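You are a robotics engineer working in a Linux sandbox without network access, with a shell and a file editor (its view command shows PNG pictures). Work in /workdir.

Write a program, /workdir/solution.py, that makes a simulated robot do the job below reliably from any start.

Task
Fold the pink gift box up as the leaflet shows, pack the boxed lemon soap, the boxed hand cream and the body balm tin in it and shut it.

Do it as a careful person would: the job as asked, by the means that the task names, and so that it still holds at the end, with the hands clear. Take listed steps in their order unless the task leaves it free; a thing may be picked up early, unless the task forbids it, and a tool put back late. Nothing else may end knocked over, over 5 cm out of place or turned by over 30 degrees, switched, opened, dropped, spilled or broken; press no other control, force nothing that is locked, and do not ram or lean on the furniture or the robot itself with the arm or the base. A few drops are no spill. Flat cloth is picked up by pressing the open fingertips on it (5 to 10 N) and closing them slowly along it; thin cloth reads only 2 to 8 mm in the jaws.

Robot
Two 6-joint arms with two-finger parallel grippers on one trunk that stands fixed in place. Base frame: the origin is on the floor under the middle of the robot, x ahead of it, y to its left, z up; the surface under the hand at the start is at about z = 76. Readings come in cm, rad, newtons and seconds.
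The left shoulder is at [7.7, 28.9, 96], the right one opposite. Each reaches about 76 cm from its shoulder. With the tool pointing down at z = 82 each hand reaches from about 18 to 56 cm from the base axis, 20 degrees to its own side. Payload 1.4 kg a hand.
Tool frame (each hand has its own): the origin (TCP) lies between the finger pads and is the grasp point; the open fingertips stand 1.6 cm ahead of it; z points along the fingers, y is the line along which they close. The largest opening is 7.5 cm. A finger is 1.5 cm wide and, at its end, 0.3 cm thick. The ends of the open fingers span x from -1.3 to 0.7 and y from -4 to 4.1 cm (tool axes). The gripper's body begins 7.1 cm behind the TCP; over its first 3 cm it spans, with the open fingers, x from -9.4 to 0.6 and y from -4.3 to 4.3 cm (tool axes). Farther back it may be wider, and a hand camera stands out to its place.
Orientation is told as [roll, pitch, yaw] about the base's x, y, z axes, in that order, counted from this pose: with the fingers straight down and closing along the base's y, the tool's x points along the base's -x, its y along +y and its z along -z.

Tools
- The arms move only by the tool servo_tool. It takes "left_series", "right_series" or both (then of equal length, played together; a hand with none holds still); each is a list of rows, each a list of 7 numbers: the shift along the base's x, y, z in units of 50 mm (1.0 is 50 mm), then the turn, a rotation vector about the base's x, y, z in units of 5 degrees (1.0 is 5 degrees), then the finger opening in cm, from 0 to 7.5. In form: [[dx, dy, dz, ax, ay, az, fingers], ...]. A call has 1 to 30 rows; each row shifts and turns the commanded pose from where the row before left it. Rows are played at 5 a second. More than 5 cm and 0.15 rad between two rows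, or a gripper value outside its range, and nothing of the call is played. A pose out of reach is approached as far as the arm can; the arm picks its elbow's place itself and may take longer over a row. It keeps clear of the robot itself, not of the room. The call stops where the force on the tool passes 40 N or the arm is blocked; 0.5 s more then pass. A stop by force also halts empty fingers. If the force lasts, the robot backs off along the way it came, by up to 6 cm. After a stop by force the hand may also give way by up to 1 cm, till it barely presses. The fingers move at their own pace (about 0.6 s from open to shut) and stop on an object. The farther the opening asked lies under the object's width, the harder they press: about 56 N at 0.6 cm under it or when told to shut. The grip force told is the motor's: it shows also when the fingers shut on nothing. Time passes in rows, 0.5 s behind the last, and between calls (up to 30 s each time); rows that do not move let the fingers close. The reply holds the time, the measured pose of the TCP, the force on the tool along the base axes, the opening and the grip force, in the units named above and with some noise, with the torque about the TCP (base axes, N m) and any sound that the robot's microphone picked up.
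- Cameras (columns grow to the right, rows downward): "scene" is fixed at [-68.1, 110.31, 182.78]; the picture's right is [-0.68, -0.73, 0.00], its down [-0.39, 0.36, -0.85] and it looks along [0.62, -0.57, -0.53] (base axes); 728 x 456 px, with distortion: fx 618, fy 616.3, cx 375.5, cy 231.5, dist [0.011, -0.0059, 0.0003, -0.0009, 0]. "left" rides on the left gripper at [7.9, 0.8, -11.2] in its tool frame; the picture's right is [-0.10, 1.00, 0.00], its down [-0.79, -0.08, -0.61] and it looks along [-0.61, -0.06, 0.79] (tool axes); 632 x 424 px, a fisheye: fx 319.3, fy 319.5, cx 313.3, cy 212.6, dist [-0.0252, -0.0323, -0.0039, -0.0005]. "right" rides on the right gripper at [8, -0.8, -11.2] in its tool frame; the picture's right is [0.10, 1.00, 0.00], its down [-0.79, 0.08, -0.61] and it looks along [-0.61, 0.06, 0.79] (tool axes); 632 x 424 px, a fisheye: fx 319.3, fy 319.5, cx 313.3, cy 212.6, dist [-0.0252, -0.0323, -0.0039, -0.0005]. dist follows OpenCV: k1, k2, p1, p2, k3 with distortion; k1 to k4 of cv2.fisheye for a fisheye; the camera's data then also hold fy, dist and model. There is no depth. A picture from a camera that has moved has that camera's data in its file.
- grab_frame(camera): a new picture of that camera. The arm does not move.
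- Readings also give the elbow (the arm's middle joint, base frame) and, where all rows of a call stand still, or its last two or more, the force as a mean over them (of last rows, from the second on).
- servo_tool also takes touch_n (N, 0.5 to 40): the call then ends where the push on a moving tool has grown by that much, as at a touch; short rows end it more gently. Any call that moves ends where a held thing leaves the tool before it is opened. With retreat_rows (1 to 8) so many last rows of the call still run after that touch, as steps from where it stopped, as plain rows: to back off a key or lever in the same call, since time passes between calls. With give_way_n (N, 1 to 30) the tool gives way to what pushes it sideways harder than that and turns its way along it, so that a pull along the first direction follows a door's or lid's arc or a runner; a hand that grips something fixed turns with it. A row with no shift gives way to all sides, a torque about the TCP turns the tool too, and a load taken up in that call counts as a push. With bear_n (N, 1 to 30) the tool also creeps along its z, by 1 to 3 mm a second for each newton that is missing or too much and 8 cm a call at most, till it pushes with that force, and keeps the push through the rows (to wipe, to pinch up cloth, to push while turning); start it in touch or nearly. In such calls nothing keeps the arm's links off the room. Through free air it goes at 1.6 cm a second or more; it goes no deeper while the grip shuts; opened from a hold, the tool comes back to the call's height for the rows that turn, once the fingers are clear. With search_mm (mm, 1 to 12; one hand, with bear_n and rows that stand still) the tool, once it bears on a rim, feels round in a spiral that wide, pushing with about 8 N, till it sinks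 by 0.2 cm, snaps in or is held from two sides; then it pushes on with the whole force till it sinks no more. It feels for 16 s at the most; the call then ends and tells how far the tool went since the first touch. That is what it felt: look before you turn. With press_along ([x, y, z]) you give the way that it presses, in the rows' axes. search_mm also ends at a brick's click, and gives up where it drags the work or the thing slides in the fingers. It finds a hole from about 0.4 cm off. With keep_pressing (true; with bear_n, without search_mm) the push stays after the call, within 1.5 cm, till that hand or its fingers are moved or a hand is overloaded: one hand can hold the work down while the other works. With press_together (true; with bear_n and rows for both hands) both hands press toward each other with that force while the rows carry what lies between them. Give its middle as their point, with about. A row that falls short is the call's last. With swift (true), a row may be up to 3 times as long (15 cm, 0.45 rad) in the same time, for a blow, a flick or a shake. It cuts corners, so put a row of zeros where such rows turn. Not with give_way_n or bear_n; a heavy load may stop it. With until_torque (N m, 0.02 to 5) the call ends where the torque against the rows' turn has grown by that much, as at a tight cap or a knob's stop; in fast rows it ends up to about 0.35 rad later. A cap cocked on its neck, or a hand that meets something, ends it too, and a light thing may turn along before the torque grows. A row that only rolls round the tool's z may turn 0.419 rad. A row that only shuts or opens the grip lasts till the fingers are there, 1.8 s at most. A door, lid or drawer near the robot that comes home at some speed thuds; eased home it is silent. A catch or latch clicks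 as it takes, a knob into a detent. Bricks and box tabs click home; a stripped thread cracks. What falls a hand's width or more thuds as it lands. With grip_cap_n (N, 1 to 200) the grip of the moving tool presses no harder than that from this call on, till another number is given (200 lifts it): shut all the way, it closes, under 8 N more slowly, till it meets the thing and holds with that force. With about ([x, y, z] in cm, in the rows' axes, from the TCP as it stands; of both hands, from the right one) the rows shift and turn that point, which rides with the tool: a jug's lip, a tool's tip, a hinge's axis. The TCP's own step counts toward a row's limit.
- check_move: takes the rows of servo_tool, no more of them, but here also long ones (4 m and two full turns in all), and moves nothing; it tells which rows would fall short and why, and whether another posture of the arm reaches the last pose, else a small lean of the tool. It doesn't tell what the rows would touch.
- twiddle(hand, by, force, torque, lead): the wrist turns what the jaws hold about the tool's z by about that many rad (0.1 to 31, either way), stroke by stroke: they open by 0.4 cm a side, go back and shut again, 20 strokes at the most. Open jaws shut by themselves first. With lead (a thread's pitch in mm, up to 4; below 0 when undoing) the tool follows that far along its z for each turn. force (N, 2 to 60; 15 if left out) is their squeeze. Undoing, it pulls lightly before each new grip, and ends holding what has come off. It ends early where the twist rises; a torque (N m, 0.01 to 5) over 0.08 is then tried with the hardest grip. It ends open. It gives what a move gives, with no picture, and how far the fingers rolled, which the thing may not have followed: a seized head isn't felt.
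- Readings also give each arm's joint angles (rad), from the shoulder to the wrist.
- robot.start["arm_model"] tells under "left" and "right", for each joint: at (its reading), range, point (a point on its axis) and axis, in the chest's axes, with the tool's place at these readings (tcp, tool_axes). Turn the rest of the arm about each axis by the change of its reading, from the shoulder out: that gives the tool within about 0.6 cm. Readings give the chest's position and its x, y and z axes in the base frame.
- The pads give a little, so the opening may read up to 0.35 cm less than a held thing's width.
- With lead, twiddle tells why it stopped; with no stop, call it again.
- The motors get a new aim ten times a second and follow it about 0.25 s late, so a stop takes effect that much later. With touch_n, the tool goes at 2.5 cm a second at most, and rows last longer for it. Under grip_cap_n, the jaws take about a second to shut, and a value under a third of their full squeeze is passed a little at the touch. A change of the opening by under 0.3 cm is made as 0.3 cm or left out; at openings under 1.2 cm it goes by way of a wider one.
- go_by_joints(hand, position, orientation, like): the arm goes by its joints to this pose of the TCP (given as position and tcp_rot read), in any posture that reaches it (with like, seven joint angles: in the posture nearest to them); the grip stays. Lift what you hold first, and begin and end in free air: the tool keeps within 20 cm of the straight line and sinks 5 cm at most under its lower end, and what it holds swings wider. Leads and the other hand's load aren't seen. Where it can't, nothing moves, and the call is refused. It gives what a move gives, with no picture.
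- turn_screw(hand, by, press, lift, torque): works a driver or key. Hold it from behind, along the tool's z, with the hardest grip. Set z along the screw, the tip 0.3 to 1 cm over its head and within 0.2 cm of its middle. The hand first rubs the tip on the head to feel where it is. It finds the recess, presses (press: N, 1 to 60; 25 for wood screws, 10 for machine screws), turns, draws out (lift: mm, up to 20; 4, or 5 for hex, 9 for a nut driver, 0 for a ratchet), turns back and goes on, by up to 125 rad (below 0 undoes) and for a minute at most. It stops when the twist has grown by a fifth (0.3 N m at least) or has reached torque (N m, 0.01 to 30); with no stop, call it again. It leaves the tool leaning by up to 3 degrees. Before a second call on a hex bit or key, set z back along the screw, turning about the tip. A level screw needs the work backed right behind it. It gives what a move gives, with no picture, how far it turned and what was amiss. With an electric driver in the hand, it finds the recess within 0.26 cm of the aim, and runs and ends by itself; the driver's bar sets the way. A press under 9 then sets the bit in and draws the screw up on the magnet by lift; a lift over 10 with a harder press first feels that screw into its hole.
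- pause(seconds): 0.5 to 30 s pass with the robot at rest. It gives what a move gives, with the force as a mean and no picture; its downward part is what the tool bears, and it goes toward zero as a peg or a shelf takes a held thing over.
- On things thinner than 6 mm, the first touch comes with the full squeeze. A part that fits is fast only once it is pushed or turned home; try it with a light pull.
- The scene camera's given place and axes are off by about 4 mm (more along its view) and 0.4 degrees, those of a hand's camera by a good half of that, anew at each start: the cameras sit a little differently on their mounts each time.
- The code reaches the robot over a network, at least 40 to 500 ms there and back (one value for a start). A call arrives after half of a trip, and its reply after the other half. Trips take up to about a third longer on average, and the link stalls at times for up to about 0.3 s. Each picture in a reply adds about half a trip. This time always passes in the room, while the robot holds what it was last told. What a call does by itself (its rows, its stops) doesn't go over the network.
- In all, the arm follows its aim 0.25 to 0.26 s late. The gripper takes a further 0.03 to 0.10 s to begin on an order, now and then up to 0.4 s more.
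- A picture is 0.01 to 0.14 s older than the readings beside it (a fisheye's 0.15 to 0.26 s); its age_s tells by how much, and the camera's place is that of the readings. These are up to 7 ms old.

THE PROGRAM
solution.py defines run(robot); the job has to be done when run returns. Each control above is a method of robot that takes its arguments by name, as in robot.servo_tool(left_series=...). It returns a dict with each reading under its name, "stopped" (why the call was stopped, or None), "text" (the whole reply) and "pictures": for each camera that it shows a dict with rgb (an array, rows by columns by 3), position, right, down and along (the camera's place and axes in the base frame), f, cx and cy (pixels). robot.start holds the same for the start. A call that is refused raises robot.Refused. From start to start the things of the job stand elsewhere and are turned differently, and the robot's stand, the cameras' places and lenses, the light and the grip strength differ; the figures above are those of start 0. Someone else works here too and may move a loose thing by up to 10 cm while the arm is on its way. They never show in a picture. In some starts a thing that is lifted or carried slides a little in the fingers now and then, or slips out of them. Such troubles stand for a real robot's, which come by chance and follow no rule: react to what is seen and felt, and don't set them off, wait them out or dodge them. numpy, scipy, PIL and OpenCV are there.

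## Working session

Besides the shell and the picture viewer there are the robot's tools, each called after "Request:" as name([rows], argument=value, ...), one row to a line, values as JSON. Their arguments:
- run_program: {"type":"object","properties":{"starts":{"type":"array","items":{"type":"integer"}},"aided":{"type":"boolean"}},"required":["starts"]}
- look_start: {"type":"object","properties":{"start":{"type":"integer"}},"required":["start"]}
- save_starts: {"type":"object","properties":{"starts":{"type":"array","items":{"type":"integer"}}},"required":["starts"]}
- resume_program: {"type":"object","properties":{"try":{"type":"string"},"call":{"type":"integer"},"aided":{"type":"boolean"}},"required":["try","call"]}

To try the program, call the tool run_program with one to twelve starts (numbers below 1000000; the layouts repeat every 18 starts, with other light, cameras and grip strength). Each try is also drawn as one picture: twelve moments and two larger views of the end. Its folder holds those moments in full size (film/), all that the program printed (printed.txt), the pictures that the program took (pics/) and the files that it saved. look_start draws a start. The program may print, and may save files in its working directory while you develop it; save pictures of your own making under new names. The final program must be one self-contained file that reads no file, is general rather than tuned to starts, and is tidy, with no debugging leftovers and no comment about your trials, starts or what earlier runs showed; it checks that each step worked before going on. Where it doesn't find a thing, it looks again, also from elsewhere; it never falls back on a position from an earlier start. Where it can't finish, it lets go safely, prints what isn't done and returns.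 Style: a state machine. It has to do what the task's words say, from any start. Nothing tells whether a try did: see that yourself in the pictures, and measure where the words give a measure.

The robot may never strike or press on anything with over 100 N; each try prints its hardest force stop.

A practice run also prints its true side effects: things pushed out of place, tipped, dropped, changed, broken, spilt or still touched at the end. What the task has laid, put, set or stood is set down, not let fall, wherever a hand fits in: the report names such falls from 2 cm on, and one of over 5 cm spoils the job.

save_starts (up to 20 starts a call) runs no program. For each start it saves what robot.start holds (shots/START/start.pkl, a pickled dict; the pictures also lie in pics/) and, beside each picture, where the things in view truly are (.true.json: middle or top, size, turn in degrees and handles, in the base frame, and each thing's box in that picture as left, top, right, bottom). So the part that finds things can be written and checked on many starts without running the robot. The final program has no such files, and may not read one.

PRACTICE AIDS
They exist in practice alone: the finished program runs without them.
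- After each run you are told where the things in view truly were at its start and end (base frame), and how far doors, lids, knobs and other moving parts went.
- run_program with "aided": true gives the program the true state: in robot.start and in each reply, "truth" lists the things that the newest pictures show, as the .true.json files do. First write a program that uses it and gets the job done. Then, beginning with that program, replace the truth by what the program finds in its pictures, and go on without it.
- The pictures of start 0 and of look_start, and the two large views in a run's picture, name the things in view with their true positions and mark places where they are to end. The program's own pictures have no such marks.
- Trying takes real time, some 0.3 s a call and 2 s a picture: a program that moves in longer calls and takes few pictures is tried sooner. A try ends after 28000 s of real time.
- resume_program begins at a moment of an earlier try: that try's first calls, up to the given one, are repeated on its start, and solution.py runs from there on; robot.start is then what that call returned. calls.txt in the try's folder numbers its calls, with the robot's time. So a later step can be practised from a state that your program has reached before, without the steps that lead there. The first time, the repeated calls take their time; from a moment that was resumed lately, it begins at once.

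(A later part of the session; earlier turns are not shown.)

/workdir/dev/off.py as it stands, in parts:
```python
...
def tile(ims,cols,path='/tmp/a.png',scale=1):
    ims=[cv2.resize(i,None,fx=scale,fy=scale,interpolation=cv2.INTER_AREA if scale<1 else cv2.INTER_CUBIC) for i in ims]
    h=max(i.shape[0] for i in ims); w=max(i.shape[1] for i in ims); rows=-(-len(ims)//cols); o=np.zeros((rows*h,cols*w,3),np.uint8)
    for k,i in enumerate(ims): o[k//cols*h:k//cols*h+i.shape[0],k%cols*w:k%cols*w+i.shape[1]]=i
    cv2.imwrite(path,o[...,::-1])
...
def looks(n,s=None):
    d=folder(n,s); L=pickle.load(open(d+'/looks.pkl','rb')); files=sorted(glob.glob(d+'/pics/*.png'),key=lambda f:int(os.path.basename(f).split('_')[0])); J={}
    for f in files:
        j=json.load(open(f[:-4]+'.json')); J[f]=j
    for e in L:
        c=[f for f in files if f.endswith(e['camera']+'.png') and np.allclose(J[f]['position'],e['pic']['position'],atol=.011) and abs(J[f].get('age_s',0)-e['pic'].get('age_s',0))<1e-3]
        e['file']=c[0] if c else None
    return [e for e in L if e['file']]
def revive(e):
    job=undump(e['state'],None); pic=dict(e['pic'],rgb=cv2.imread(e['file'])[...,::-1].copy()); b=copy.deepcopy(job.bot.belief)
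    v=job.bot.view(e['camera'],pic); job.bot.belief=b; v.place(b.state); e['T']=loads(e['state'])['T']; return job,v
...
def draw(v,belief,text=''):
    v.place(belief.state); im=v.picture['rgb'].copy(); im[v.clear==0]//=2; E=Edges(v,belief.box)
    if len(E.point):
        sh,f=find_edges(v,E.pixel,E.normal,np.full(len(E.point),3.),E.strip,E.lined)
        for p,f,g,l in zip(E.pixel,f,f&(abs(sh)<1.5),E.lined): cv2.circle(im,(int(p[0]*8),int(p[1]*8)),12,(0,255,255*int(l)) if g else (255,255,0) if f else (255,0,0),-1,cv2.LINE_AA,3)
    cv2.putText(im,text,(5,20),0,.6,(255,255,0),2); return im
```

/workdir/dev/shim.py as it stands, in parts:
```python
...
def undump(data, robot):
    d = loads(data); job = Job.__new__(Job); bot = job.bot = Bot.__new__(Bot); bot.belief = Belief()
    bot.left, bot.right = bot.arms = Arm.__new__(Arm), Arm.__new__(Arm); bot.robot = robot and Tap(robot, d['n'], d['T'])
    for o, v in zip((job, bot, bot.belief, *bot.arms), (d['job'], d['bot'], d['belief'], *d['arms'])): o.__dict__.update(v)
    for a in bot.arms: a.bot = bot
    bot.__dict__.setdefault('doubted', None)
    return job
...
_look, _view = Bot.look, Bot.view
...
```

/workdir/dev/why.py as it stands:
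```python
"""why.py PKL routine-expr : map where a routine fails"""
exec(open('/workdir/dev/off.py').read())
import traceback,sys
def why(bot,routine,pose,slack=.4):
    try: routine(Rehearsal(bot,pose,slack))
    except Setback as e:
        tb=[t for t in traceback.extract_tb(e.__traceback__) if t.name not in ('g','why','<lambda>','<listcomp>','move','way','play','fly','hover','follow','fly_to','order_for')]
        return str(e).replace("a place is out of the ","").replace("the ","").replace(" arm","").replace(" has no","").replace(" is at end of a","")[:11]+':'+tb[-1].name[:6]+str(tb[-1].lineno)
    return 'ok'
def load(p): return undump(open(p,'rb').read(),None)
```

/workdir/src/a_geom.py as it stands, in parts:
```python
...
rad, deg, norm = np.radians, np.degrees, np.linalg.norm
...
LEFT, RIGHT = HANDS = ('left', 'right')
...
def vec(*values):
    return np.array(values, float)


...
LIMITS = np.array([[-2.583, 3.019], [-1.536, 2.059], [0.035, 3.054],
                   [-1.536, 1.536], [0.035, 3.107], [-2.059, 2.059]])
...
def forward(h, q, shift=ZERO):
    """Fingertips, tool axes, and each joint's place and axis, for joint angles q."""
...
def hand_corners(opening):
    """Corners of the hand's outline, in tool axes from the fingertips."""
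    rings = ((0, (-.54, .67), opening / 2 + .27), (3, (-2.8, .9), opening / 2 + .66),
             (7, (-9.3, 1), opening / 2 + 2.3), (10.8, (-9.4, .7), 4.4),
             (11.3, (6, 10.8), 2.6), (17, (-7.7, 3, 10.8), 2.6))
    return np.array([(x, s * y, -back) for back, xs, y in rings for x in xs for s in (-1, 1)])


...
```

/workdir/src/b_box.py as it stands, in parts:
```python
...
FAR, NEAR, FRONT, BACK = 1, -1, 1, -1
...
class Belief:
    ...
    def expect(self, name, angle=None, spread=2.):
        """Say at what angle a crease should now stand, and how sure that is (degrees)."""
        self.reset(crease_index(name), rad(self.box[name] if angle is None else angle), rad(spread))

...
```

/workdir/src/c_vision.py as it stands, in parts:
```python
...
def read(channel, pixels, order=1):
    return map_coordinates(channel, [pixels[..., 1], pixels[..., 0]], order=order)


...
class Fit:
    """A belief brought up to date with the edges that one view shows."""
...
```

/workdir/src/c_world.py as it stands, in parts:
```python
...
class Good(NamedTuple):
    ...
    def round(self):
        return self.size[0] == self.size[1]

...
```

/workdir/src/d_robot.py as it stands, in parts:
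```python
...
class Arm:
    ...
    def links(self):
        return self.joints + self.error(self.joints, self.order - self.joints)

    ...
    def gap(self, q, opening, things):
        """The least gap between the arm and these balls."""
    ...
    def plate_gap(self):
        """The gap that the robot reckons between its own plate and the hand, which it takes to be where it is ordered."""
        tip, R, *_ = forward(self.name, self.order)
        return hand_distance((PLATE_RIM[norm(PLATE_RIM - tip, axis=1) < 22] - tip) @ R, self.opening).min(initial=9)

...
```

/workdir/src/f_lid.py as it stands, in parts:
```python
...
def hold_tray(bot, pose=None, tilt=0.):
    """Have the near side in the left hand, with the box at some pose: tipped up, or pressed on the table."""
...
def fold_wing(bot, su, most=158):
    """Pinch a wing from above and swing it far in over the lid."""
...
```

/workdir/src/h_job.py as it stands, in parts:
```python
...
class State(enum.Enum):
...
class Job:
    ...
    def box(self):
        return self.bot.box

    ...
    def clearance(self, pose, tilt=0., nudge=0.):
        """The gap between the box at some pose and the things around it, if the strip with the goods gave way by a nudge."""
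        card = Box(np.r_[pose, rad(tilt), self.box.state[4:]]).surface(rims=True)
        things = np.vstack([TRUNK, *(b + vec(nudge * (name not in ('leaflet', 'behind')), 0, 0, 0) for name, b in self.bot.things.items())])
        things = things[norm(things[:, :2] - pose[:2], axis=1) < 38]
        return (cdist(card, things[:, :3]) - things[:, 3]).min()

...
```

View /tmp/a.png

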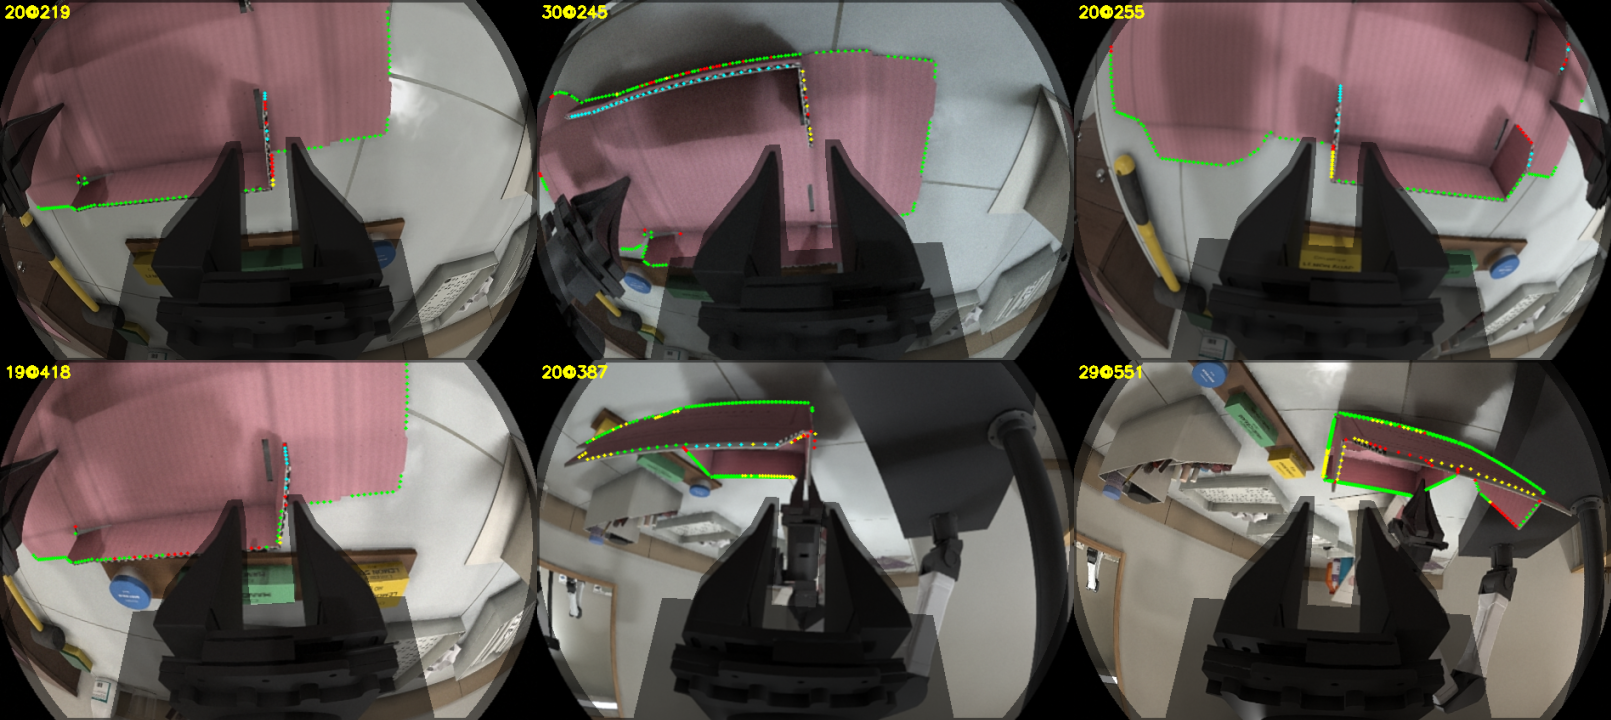

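```bash
cd /workdir; grep -v "look@" runs/066_start30/log.txt | sed -n '/^> raise_lid/,$p' | cut -c1-230 | head -16; cd dev; export OMP_NUM_THREADS=1; cat > /tmp/v.py <<'E'
exec(open('/workdir/dev/why.py').read())
import ast
L=open('/workdir/runs/066_start30/calls.txt').read().split('\n')
for l in L[476:484]: print(l[:140])
for f in sorted(glob.glob('/workdir/runs/066_start30/m4[789]*.pkl'))[:4]:
    j=load(f); print(f[-8:], j.bot.right.joints, j.bot.right.order, forward(RIGHT,j.bot.right.order)[0], j.box.state[:4])
E
python3 /tmp/v.py; ls /workdir/runs/066_start21/ | tr '\n' ' '
```

```text
> raise_lid @460 t1048
> hold_tray @460 t1048
  = fw89 wt86 iw93 Fs89 Ffe90 Fbe87 Ns90 Nfe90 Nbe87 [33.9 -7.2 -1. ]
  ? bw 12/23 sd2.6 39/-2
  = fw89 wt86 iw93 bw-2? f1 Fs89? Ffe90 Fbe87? Ns90 Nfe90 Nbe87 [34.  -6.8  0. ]
## WINGS @473 t1084 fw89 wt86 iw93 bw-2? f1 Fs89? Ffe90 Fbe87? Ns90 Nfe90 Nbe87 [34.  -6.8  0. ]
> hold_tray [ 34.  -3. -28.] 12 @474 t1090
  = fw89 wt86 iw93 bw39 f1 Fs89 Ffe90 Fbe87? Ns90 Nfe90 Nbe87 [ 34.1  -3.2 -28. ]
> fold_wing -1 @478 t1095
  TEXT 480 right hand out of reach, approached as far as the arm can: row 15 (row 15: the arm would meet the robot's body; short by 0.7 cm and 0.07 rad)
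Setback: an arm fell short of its place.
## RECOVER @480 t1107 fw89 wt86 iw93 bw39 f1 Fs89? Ffe90 Fbe87? Ns90 Nfe90 Nbe87 [ 34.2  -3.2 -28. ]
While letting go: a place is out of the right arm's reach.
## WINGS @492 t1148 fw89 wt86 iw93 bw43? l-1? f1 Fs89 Ffe90 Fbe88 Ns90 Nfe90 Nbe87 [ 34.8  -2.3 -30. ]
> hold_tray [ 34.9  -2.8 -28.4] 12 @492 t1148
  = fw89 wt86 iw93 bw38 l-1? f1 Fs89 Ffe90 Fbe88? Ns89 Nfe90 Nbe87 [ 35.4  -2.  -29. ]
477 1095.2 s servo_tool
478 1095.7 s grab_frame
479 1103.1 s servo_tool
480 1107.0 s servo_tool
481 1108.7 s servo_tool
482 1115.9 s servo_tool
483 1120.7 s servo_tool
484 1121.8 s servo_tool
m473.pkl [-0.68  0.63  1.92  0.97  0.88  0.42] [-0.67  0.6   1.93  0.94  0.89  0.45] [ 33.91 -35.76  83.19] [33.82 -7.01 -0.    0.  ]
m480.pkl [ 2.25 -0.84  2.41  1.44  2.24 -0.31] [ 2.25 -0.84  2.41  1.44  2.24 -0.31] [ 12.13 -17.93  98.41] [33.99 -3.04 -0.49  0.21]
m492.pkl [-0.24  0.19  1.62  1.35  1.59 -0.23] [-0.25  0.17  1.62  1.36  1.57 -0.24] [ 32.05 -37.91  96.81] [34.95 -2.77 -0.5   0.07]
calls.txt end.pkl film film.png log.txt looks.pkl m0.pkl m101.pkl m117.pkl m132.pkl m136.pkl m144.pkl m156.pkl m16.pkl m177.pkl m188.pkl m203.pkl m218.pkl m232.pkl m24.pkl m242.pkl m256.pkl m269.pkl m282.pkl m294.pkl m315.pkl m32.pkl m348.pkl m359.pkl m373.pkl m386.pkl m405.pkl m417.pkl m429.pkl m44.pkl m450.pkl m455.pkl m474.pkl m494.pkl m513.pkl m544.pkl m551.pkl m561.pkl m57.pkl m75.pkl m86.pkl pics printed.txt solution.py 
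```

```bash
cd /workdir; grep -v "look@" runs/066_start30/log.txt | sed -n '/^> raise_lid/,$p' | cut -c1-200 | sed -n '17,24p'; cd dev; export OMP_NUM_THREADS=1; cat > /tmp/v.py <<'E'
exec(open('/workdir/dev/why.py').read())
j=load('/workdir/runs/066_start30/m480.pkl'); b=j.bot; a=b.right
q=a.joints; tip,R,P,_=forward(RIGHT,q); print(P.round(1), R[:,2].round(2), R[:,0].round(2))
print('corners', (hand_corners(7.5)@R.T+tip)[-14:].round(0).tolist())
for s in (20,29,21):
  for e in looks(66,s):
    jj=undump(e['state'],None)
    if jj.state is State.WINGS: print(s,e['call'],e['camera'],jj.bot.right.joints.round(2), forward(RIGHT,jj.bot.right.joints)[0].round(0), jj.box.state[:3].round(1))
class Rec(Rehearsal):
    def play(s,ways,**o):
        for arm,way in ways.items():
            for arm.order,arm.give,arm.opening in way: arm.joints,arm.width=arm.order-arm.give,.2; print(arm.order.round(2),forward(RIGHT,arm.order)[0].round(0))
fold_wing(Rec(b,b.box.state[:3],0),NEAR)
E
python3 /tmp/v.py | awk 'NR<26 || NR%3==0'
```

```text
> fold_wing -1 @501 t1165
  TEXT 502 right hand out of reach, approached as far as the arm can: row 29 (row 29: the arm can't take that pose from this posture; short by 2.1 cm and 0.07 ra
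Setback: an arm fell short of its place.
## RECOVER @502 t1174 fw89 wt86 iw93 bw38 l-1? f1? Fs89 Ffe90 Fbe87 Ns89 Nfe90 Nbe87 Nw1 [ 35.4  -2.  -29. ]
While letting go: the right arm is at the end of a joint.
Setback: the right arm is at the end of a joint.
While letting go: a place is out of the right arm's reach.
While letting go: the right arm is at the end of a joint.
[[  6.  -30.   96. ]
 [  4.7 -28.4  96. ]
 [ 17.1 -43.7 113.7]
 [  1.7 -24.6 119.7]
 [  1.  -23.9 112.4]
 [  1.  -23.9 112.4]] [ 0.41  0.47 -0.78] [ 0.79 -0.6   0.06]
corners [[2.0, -14.0, 109.0], [-2.0, -20.0, 104.0], [10.0, -21.0, 110.0], [6.0, -26.0, 104.0], [13.0, -25.0, 109.0], [11.0, -29.0, 106.0], [17.0, -28.0, 109.0], [15.0, -31.0, 106.0], [0.0, -20.0, 113.0], [-2.0, -23.0, 110.0], [9.0, -26.0, 113.0], [6.0, -29.0, 110.0], [15.0, -31.0, 114.0], [13.0, -34.0, 111.0]]
20 374 left [-0.24  0.21  1.59  1.39  1.57 -0.28] [ 32. -37.  97.] [34.  -1.  -0.5]
20 377 right [ 2.08 -0.9   2.44  1.29  2.17 -0.71] [ 13. -16.  98.] [33.9 -1.3 -0.5]
20 387 right [ 0.73 -0.71  2.17  1.13  1.37 -0.25] [ 18. -16. 101.] [34.  -1.3 -0.5]
20 399 left [-0.23  0.21  1.58  1.39  1.58 -0.27] [ 32. -38.  97.] [34.1 -1.5 -0.5]
20 406 left [-0.23  0.2   1.58  1.39  1.58 -0.27] [ 32. -38.  97.] [34.1 -1.5 -0.5]
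20 408 right [-0.38  0.17  1.81  1.23  0.85  0.03] [ 34. -28.  97.] [34.2 -1.5 -0.5]
20 418 right [ 0.01 -0.28  1.97  1.14  1.05 -1.08] [ 31. -24. 100.] [34.1 -1.5 -0.5]
29 504 left [-0.26  0.15  1.66  1.32  1.56 -0.24] [ 32. -38.  97.] [34.  -1.  -0.4]
29 507 right [ 2.08 -0.96  2.42  1.29  2.12 -0.71] [ 12. -16.  99.] [34.2 -0.9 -0.4]
29 518 right [ 0.7  -0.63  2.09  1.15  1.32 -0.3 ] [ 19. -15. 102.] [34.2 -0.9 -0.4]
29 530 left [-0.26  0.15  1.65  1.32  1.57 -0.24] [ 32. -38.  97.] [34.3 -1.2 -0.4]
29 539 left [-0.26  0.15  1.66  1.32  1.57 -0.24] [ 32. -38.  97.] [34.3 -1.2 -0.4]
29 541 right [-0.4   0.27  1.71  1.24  0.8  -0.06] [ 37. -29.  97.] [34.5 -1.2 -0.4]
29 551 right [-0.09 -0.22  1.94  1.13  0.94 -1.22] [ 33. -25. 100.] [34.4 -1.3 -0.4]
21 391 left [-0.27  0.14  1.65  1.33  1.59 -0.26] [ 32. -39.  97.] [34.  -1.  -0.5]
21 394 right [ 2.32 -0.78  2.43  1.31  2.27 -0.34] [ 10. -15.  98.] [33.9 -0.9 -0.5]
21 405 right [ 0.83 -0.77  2.2   1.09  1.43 -0.12] [ 17. -15. 101.] [34.  -0.8 -0.5]
21 407 right [-0.43  0.12  1.9   1.18  0.84 -0.  ] [ 33. -29.  96.] [34.5 -1.  -0.5]
[ 2.29 -0.89  2.44  1.42  2.24 -0.39] [ 12. -18.  98.]
[ 1.88 -0.96  2.65  1.01  2.11 -0.86] [ 14. -15.  94.]
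[ 1.88 -0.96  2.65  1.01  2.11 -0.86] [ 14. -15.  94.]
[ 1.39 -0.82  2.47  0.9   1.81 -0.53] [ 16. -13.  95.]
[ 0.87 -0.7   2.37  0.9   1.46 -0.21] [ 18. -14.  96.]
[ 0.39 -0.61  2.37  0.93  1.15  0.11] [ 20. -16.  95.]
[ 0.24 -0.58  2.4   0.93  1.06  0.22] [ 21. -16.  95.]
[ 0.62 -0.65  2.35  0.91  1.29 -0.07] [ 19. -15.  96.]
[ 0.77 -0.68  2.36  0.9   1.39 -0.16] [ 19. -14.  96.]
[ 0.67 -0.75  2.17  1.18  1.34 -0.25] [ 17. -17. 101.]
```

```bash
cd /workdir/dev; export OMP_NUM_THREADS=1; cat > /tmp/v.py <<'E'
exec(open('/workdir/dev/why.py').read())
j=load('/workdir/runs/066_start30/m473.pkl'); b=j.bot
class Rec(Rehearsal):
    def play(s,ways,**o):
        for arm,way in ways.items():
            for arm.order,arm.give,arm.opening in way:
                arm.joints,arm.width=arm.order-arm.give,.2; P=forward(arm.name,arm.order)[2]
                m=np.minimum(arm.order-LIMITS[:,0],LIMITS[:,1]-arm.order)
                s.M.append((m.min(),m.argmin(),norm((P[4]-P[0])[:2]),min(arm.plate_gap(),arm.gap(arm.links(),arm.opening,s.fixed))))
for su in (NEAR,FAR):
  for tilt in (0,12):
    print('wing',su,'tilt',tilt)
    for x,y in ((33,-8),(33,-2),(33,3),(36,-5),(36,2)):
        o=[]
        for yaw in (15,5,-5,-15,-28):
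            r=Rec(b,vec(x,y,rad(yaw)),0); r.M=[]
            for a in r.arms: a.least_margin=-9
            try:
                hold_tray(r,r.box.state[:3],tilt); fold_wing(r,su); M=np.array(r.M); k=M[:,0].argmin()
                o.append(f'{M[k,0]:.2f}q{M[k,1]:.0f} r{M[:,2].min():2.0f} g{M[:,3].min():4.1f}')
            except Setback as e: o.append('      --        ')
        print(f'{x},{y:3d}',' | '.join(o))
E
python3 /tmp/v.py
```

```text
wing -1 tilt 0
33, -8       --         |       --         |       --         |       --         |       --        
33, -2       --         |       --         |       --         |       --         |       --        
33,  3       --         |       --         |       --         |       --         | 0.11q2 r 7 g-2.2
36, -5       --         |       --         |       --         |       --         |       --        
36,  2       --         |       --         |       --         |       --         | 0.03q2 r 7 g-1.8
wing -1 tilt 12
33, -8       --         |       --         |       --         |       --         |       --        
33, -2       --         |       --         |       --         |       --         | 0.17q3 r 9 g 1.0
33,  3       --         |       --         |       --         | 0.37q2 r 5 g-2.0 | 0.46q3 r13 g-2.2
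36, -5       --         |       --         |       --         |       --         | 0.05q3 r 4 g 4.1
36,  2       --         |       --         |       --         | 0.16q5 r 5 g-2.2 | 0.44q2 r11 g-1.8
wing 1 tilt 0
33, -8       --         |       --         |       --         |       --         |       --        
33, -2       --         |       --         |       --         |       --         | 0.10q5 r12 g 1.7
33,  3       --         |       --         |       --         |       --         | 0.22q2 r13 g-2.2
36, -5       --         |       --         |       --         |       --         |       --        
36,  2       --         |       --         |       --         |       --         | 0.29q5 r16 g-1.8
wing 1 tilt 12
33, -8       --         |       --         |       --         |       --         |       --        
33, -2       --         |       --         |       --         |       --         | 0.28q3 r16 g 1.0
33,  3       --         |       --         |       --         | 0.13q5 r22 g-2.0 | 0.42q3 r18 g-2.2
36, -5       --         |       --         |       --         |       --         | 0.13q5 r19 g 4.1
36,  2       --         |       --         |       --         | 0.04q5 r25 g-2.2 | 0.40q3 r20 g-1.8
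```

```bash
cd /workdir/dev; export OMP_NUM_THREADS=1; cat > /tmp/v.py <<'E'
exec(open('/workdir/dev/why.py').read())
j=load('/workdir/runs/066_start30/m473.pkl'); b=j.bot
class Rec(Rehearsal):
    def play(s,ways,**o):
        for arm,way in ways.items():
            for arm.order,arm.give,arm.opening in way:
                arm.joints,arm.width=arm.order-arm.give,.2; P=forward(arm.name,arm.order)[2]
                m=np.minimum(arm.order-LIMITS[:,0],LIMITS[:,1]-arm.order)
                s.M.append((m.min(),m.argmin(),norm((P[4]-P[0])[:2]),min(arm.plate_gap(),arm.gap(arm.links(),arm.opening,s.fixed))))
for tilt in (12,22):
    print('tilt',tilt)
    for x,y in ((30,-6),(30,-1),(33,-6),(33,-1),(33,3),(36,-4),(36,1)):
        o=[]
        for yaw in (-20,-28,-36,-44):
            r=Rec(b,vec(x,y,rad(yaw)),0); r.M=[]
            for a in r.arms: a.least_margin=-9
            try:
                hold_tray(r,r.box.state[:3],tilt); n=len(r.M); fold_wing(r,NEAR); fold_wing(r,FAR); M=np.array(r.M); k=M[:,0].argmin()
                o.append(f'{M[k,0]:.2f}q{M[k,1]:.0f}{"LR"[int(k>=n)]} r{M[:,2].min():2.0f} g{M[:,3].min():4.1f} c{j.clearance(vec(x,y,rad(yaw)),tilt):3.1f}')
            except Setback as e: o.append('           --         ')
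        print(f'{x},{y:3d}',' | '.join(o))
E
python3 /tmp/v.py
```

```text
tilt 12
30, -6            --          |            --          | 0.04q3R r 7 g 3.4 c-0.2 | 0.14q3R r 6 g 3.5 c-0.3
30, -1            --          | 0.17q3R r10 g-0.5 c-0.7 | 0.27q3R r10 g 0.6 c-0.5 | 0.27q5L r10 g-0.5 c-0.3
33, -6            --          |            --          | 0.07q3R r 9 g 5.2 c-0.1 | 0.20q3R r 9 g 5.3 c-0.3
33, -1 0.11q3R r 4 g-0.4 c1.0 | 0.24q3R r 9 g 0.3 c0.4 | 0.34q3R r13 g 0.4 c0.3 | 0.21q5L r12 g 1.4 c-0.1
33,  3 0.27q5R r 8 g-2.9 c1.0 | 0.42q3R r13 g-2.2 c0.4 | 0.27q5L r15 g-2.2 c0.3 | 0.07q5L r15 g-1.3 c-0.1
36, -4            --          | 0.15q3R r 5 g 3.1 c2.1 | 0.28q3R r11 g 3.8 c1.6 | 0.25q5L r12 g 5.6 c1.4
36,  1 0.14q5R r 5 g-0.7 c2.9 | 0.37q5R r10 g-1.0 c2.1 | 0.29q5L r15 g 0.3 c1.8 | 0.10q5L r15 g 1.9 c1.4
tilt 22
30, -6            --          |            --          | 0.06q3R r13 g 3.4 c0.4 | 0.09q3R r13 g 2.9 c0.2
30, -1 0.06q3R r10 g-1.0 c1.2 | 0.13q3R r15 g-1.2 c0.7 | 0.18q3R r16 g 0.7 c0.5 | 0.06q5L r16 g-0.6 c0.5
33, -6            --          | 0.03q3R r 9 g 4.1 c3.5 | 0.10q3R r14 g 5.2 c3.1 | 0.14q3R r15 g 4.8 c3.0
33, -1 0.02q3R r10 g-1.1 c4.0 | 0.13q3R r14 g 0.5 c3.5 | 0.20q3R r18 g 0.4 c3.3 | 0.02q5L r18 g 1.4 c3.1
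33,  3 0.05q3R r14 g-3.1 c4.0 | 0.14q3R r18 g-2.2 c3.5 | 0.06q5L r21 g-2.2 c3.3 |            --         
36, -4            --          | 0.05q3R r11 g 3.1 c3.0 | 0.15q3R r15 g 3.8 c2.5 | 0.07q5L r19 g 4.6 c2.2
36,  1            --          | 0.08q3R r16 g-1.0 c4.8 | 0.10q5L r20 g-0.8 c3.5 |            --         
```

```bash
cd /workdir; grep -v "look@" runs/066_start21/log.txt | sed -n '/^## LID/,$p' | cut -c1-200 | head; ls runs/066_start21/film; cd dev; cat > /tmp/v.py <<'E'
exec(open('/workdir/dev/off.py').read())
ims=[]
for s in (21,20):
  for e in looks(66,s):
    jj=undump(e['state'],None)
    if jj.state is State.LID and len(ims)<(3 if s==21 else 6):
        job,v=revive(e); fit=_look(job.bot,v,*e['guesses']); ims.append(draw(v,fit.belief,f"{s}@{e['call']}"))
tile(ims,3,scale=.8)
E
python3 /tmp/v.py
```

```text
## LID @513 t1057 fw90 wt85 iw94 bw37 f56 Fs89 Ffe90? Fbe87 Fw91? Ns90 Nfe90 Nbe87 Nw89? [33.1 -2.1 -3. ]
> shut_lid @513 t1057
  ? l 77/132 sd1.6 55/57
  = fw90 wt84 iw95 bw76 l57 f74 Fs89? Ffe90 Fbe88 Fw90 Ns90? Nfe90? Nbe89 Nw88 [32.9 -3.9  4. ]
> shut_lid @544 t1114
Setback: the box is not where it was.
## RECOVER @551 t1128 fw90 wt84 iw95 bw52 l53 f74 Fs89 Ffe90 Fbe87? Fw90 Ns90 Nfe90? Nbe87? Nw88 [32.9 -3.9  4. ]
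## LID @561 t1156 fw90 wt84 iw95 bw51? l53 f74 Fs89 Ffe90 Fbe89? Fw90 Ns90 Nfe90 Nbe88? Nw88 [32.7 -4.   3. ]
END DONE calls 562 sim 1161 real 971 fw90 wt84 iw95 bw51 l53 f74 Fs89? Ffe90 Fbe89? Fw90 Ns90 Nfe90 Nbe88? Nw88
00_0s.png
01_44s.png
02_86s.png
03_131s.png
04_187s.png
05_261s.png
06_415s.png
07_576s.png
08_751s.png
09_891s.png
10_1042s.png
11_1161s.png
```

View /tmp/a.png

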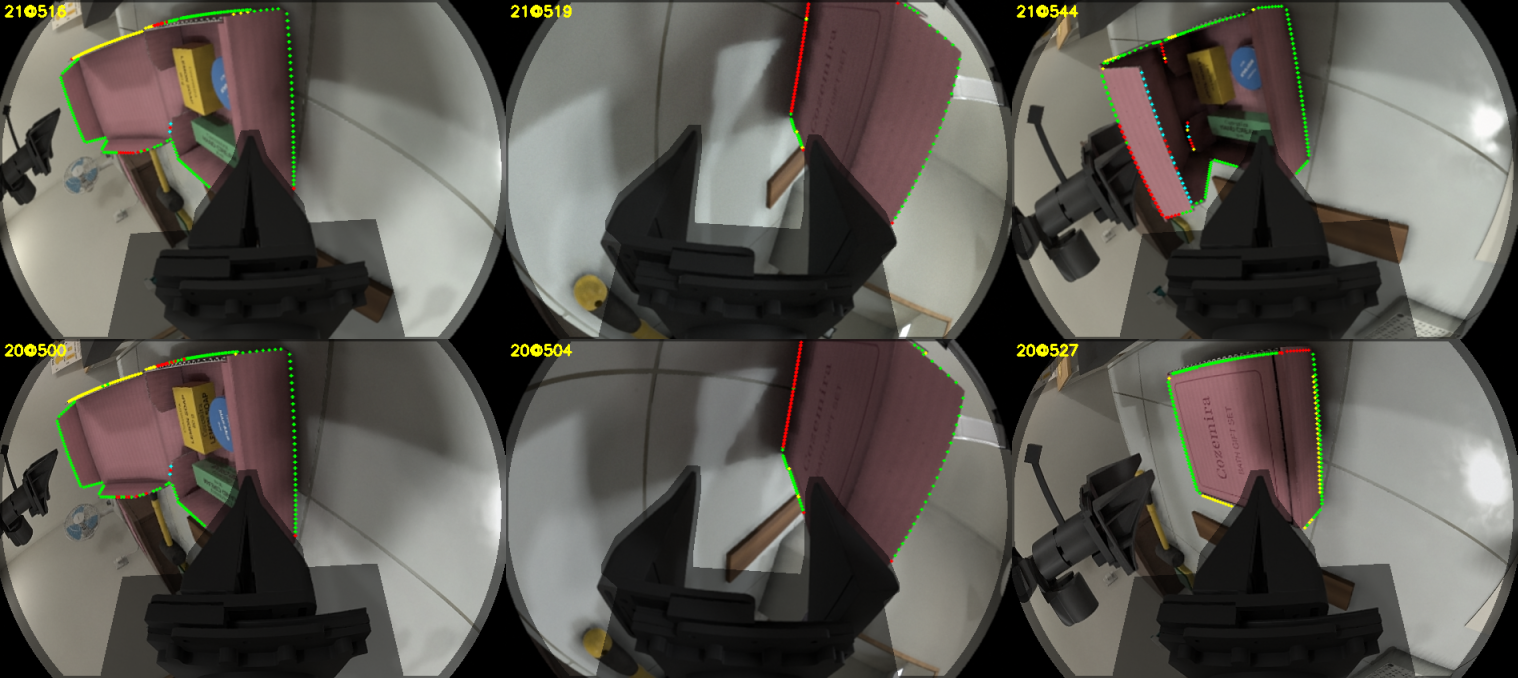

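```bash
cd /workdir; for d in runs/066_*; do grep -v "look@" $d/log.txt | awk -v d=${d:5} '/^> /{op=$2" "$3" "$4" "$5} /stopped in/&&/TEXT/{print d, op, substr($0,1,150)} /FORCE/{print d, op, $0}'; done | cut -c1-200 | head -30; head -3 runs/066_start19/calls.txt
```

```text
066_start19 loosen_side -1 @133 t259   TEXT 141 stopped in row 4 (left hand): the arm was blocked (hand on something outside); the commanded pose is now the measured one
066_start19 roll_front @598 t1225    TEXT 618 stopped in row 2 (left hand): the held thing left the tool; the commanded pose is now the measured one
066_start19 roll_front @598 t1225    TEXT 620 stopped in row 2 (left hand): the held thing left the tool; the commanded pose is now the measured one
066_start19 click_front @623 t1259    TEXT 630 stopped in row 1 (left hand): the force on the tool passed its limit at 40 N (the readings are from after the stop); the commanded pose is 
066_start19 click_front @623 t1259    TEXT 632 stopped in row 10 (left hand): the held thing left the tool; the commanded pose is now the measured one
066_start21 lift_side -1 @132 t269   TEXT 136 stopped in row 7 (right hand): the force on the tool passed its limit at 40 N (the readings are from after the stop); the commanded pose is
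066_start21 roll_front @315 t674    TEXT 333 stopped in row 3 (left hand): the held thing left the tool; the commanded pose is now the measured one
066_start29 loosen_side -1 @111 t209   TEXT 124 stopped in row 5 (left hand): the force on the tool passed its limit at 40 N (the readings are from after the stop); the commanded pose is 
066_start29 turn_ear -1 1 151   TEXT 190 stopped in row 4 (right hand): the force on the tool passed its limit at 40 N (the readings are from after the stop); the commanded pose is
066_start29 roll_front @336 t707    TEXT 355 stopped in row 2 (left hand): the held thing left the tool; the commanded pose is now the measured one
066_start29 roll_front @336 t707    TEXT 357 stopped in row 2 (left hand): the held thing left the tool; the commanded pose is now the measured one
066_start29 roll_front @336 t707    TEXT 358 stopped in row 1 (left hand): the held thing left the tool; the commanded pose is now the measured one
066_start29 roll_front @371 t753    TEXT 389 stopped in row 4 (left hand): the held thing left the tool; the commanded pose is now the measured one
066_start29 roll_front @371 t753    TEXT 393 stopped in row 2 (left hand): the held thing left the tool; the commanded pose is now the measured one
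066_start29 click_front @396 t786    FORCE 402 [32. 26.]
066_start29 click_front @396 t786    TEXT 403 stopped in row 1 (left hand): the force on the tool passed its limit at 40 N (the readings are from after the stop); the commanded pose is 
066_start29 roll_front @424 t835    TEXT 448 stopped in row 2 (left hand): the held thing left the tool; the commanded pose is now the measured one
066_start29 roll_front @424 t835    TEXT 450 stopped in row 2 (left hand): the held thing left the tool; the commanded pose is now the measured one
066_start29 roll_front @424 t835    TEXT 451 stopped in row 2 (left hand): the held thing left the tool; the commanded pose is now the measured one
066_start29 roll_front @424 t835    TEXT 452 stopped in row 2 (left hand): the held thing left the tool; the commanded pose is now the measured one
066_start30 loosen_side -1 @91 t209   TEXT 99 stopped in row 1 (left hand): the force on the tool passed its limit at 40 N (the readings are from after the stop); the commanded pose is n
066_start30 loosen_side -1 @148 t320   TEXT 159 stopped in row 5 (left hand): the force on the tool passed its limit at 40 N (the readings are from after the stop); the commanded pose is 
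066_start30 roll_front @400 t936    TEXT 421 stopped in row 4 (left hand): the held thing left the tool; the commanded pose is now the measured one
066_start30 roll_front @400 t936    TEXT 423 stopped in row 3 (left hand): the held thing left the tool; the commanded pose is now the measured one
1 4.4 s servo_tool
2 4.5 s grab_frame
3 9.2 s servo_tool
```

```bash
cd /workdir; for s in 29 30 21 20; do echo "--$s"; grep -v "look@" runs/066_start$s/log.txt | sed -n '/^> prefold_front/,/^> level/p' | grep -E "^>|^  =|^Setback|heard|^## REC" | sed 's/Fbe[0-9?]*//; s/Nbe[0-9?]*//; s/TEXT//' | cut -c1-110 | awk 'p!=$0{print} {p=$0}' ; done
```

```text
--29
> prefold_front @317 t663
  = fw23 wt9 iw54 Fs86 Ffe87  Ns86 Nfe86  [ 33.3 -10.1   1. ]
> roll_front @336 t707
> click_front @361 t740
  = fw52 wt37 iw74 Fs86 Ffe87  Ns86 Nfe87  [32.9 -9.6  1. ]
> roll_front @371 t753
> click_front @396 t786
Setback: stopped in row 1 (left hand): the force on the tool passed its limit at 40 N (the readings are from a
## RECOVER @403 t795 fw88 wt57 iw99 Fs88 Ffe89  Ns88 Nfe90  [32.7 -9.1  1. ]
> carry_box -1 [ 32.5 -10.4   0. ] @413 t820
  = fw51 wt30 iw73 Fs85 Ffe86  Ns86 Nfe87  [ 32.9 -10.    1. ]
> roll_front @424 t835
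> click_front @455 t883
   462 heard: click, click
  = fw90 wt80 iw99 Fs89 Ffe90  Ns89 Nfe90  [32.2 -8.7  0. ]
> level_wall_top @465 t896
--30
> prefold_front @364 t851
  = fw29 wt7 iw54 Fs80 Ffe83  Ns85 Nfe88  [ 33.9 -13.7   0. ]
> carry_box -1 [ 32.5 -10.4   0. ] @384 t905
  = fw29 wt7 iw54 Fs80 Ffe83  Ns85 Nfe88  [ 32.3 -10.8   0. ]
> roll_front @400 t936
> click_front @428 t992
   435 heard: click, click
  = fw90 wt81 iw98 Fs89 Ffe90  Ns89 Nfe90  [ 32.2 -10.9   0. ]
> level_wall_top @438 t1009
--21
> prefold_front @294 t627
  = fw26 wt6 iw56 Fs86 Ffe87  Ns84 Nfe87  [ 34.9 -11.1  -1. ]
> roll_front @315 t674
> click_front @338 t706
   345 heard: click, click
  = fw90 wt80 iw99 Fs89 Ffe90  Ns89 Nfe90  [ 34.8 -11.2  -1. ]
> level_wall_top @348 t721
--20
> prefold_front @283 t561
  = fw25 wt8 iw55 Fs85 Ffe85  Ns84 Nfe86  [ 35.  -10.9   1. ]
> roll_front @303 t606
> click_front @325 t634
   332 heard: click, click
  = fw90 wt83 iw96 Fs89 Ffe90  Ns89 Nfe90  [ 35.  -10.9   1. ]
> level_wall_top @335 t647
```

```bash
cd /workdir; sed -n '/^> shut_lid @544/,$p' runs/066_start21/log.txt | grep look | cut -c1-150; cd dev; cat > /tmp/v.py <<'E'
exec(open('/workdir/dev/off.py').read())
ims=[]
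for e in looks(66,21):
    if e['call']>544:
        job,v=revive(e); b0=copy.deepcopy(job.bot.belief); fit=_look(job.bot,v,*e['guesses']); ims.append(draw(v,fit.belief,f"{e['call']}"))
        o=[]
        for g in ({'back wall':90,'lid':90,'flap':90},{'back wall':52,'lid':53,'flap':74},{'back wall':65,'lid':40,'flap':60}):
            p=copy.deepcopy(b0); [p.expect(n,a,8) for n,a in g.items()]; f=Fit(v,p); o.append(f"{f.found[0]:.0f}/{f.expected[0]:.0f} sc{f.score:.0f} {f.belief.box['back wall']:.0f},{f.belief.box['lid']:.0f}")
        print(e['call'],o)
tile(ims,3,scale=.7)
E
python3 /tmp/v.py
```

```text
  look@547 l 153/319 s4 BAD e[-0.1  0.1  0.2] wt72/84
  look@551 r 57/183 s1 BAD e[-0.1  0.1  0.2] wt72/84 bw77/52
  look@558 r 166/173 s6 e[-0.7 -0.7 -0.4] wt72/84 bw65/50 l52/67 f76/94 Fs83/89
  look@561 l 228/269 s12 e[-0.3 -0.   0.5] wt72/84 l84/53
547 ['151/255 sc76 90,90', '181/282 sc109 47,56', '182/283 sc104 49,55']
551 ['57/190 sc-38 79,90', '127/142 sc115 54,51', '128/142 sc114 56,49']
558 ['181/204 sc154 79,100', '177/183 sc172 55,62', '101/135 sc77 66,41']
561 ['143/191 sc106 96,90', '185/196 sc174 51,52', '177/191 sc164 62,40']
```

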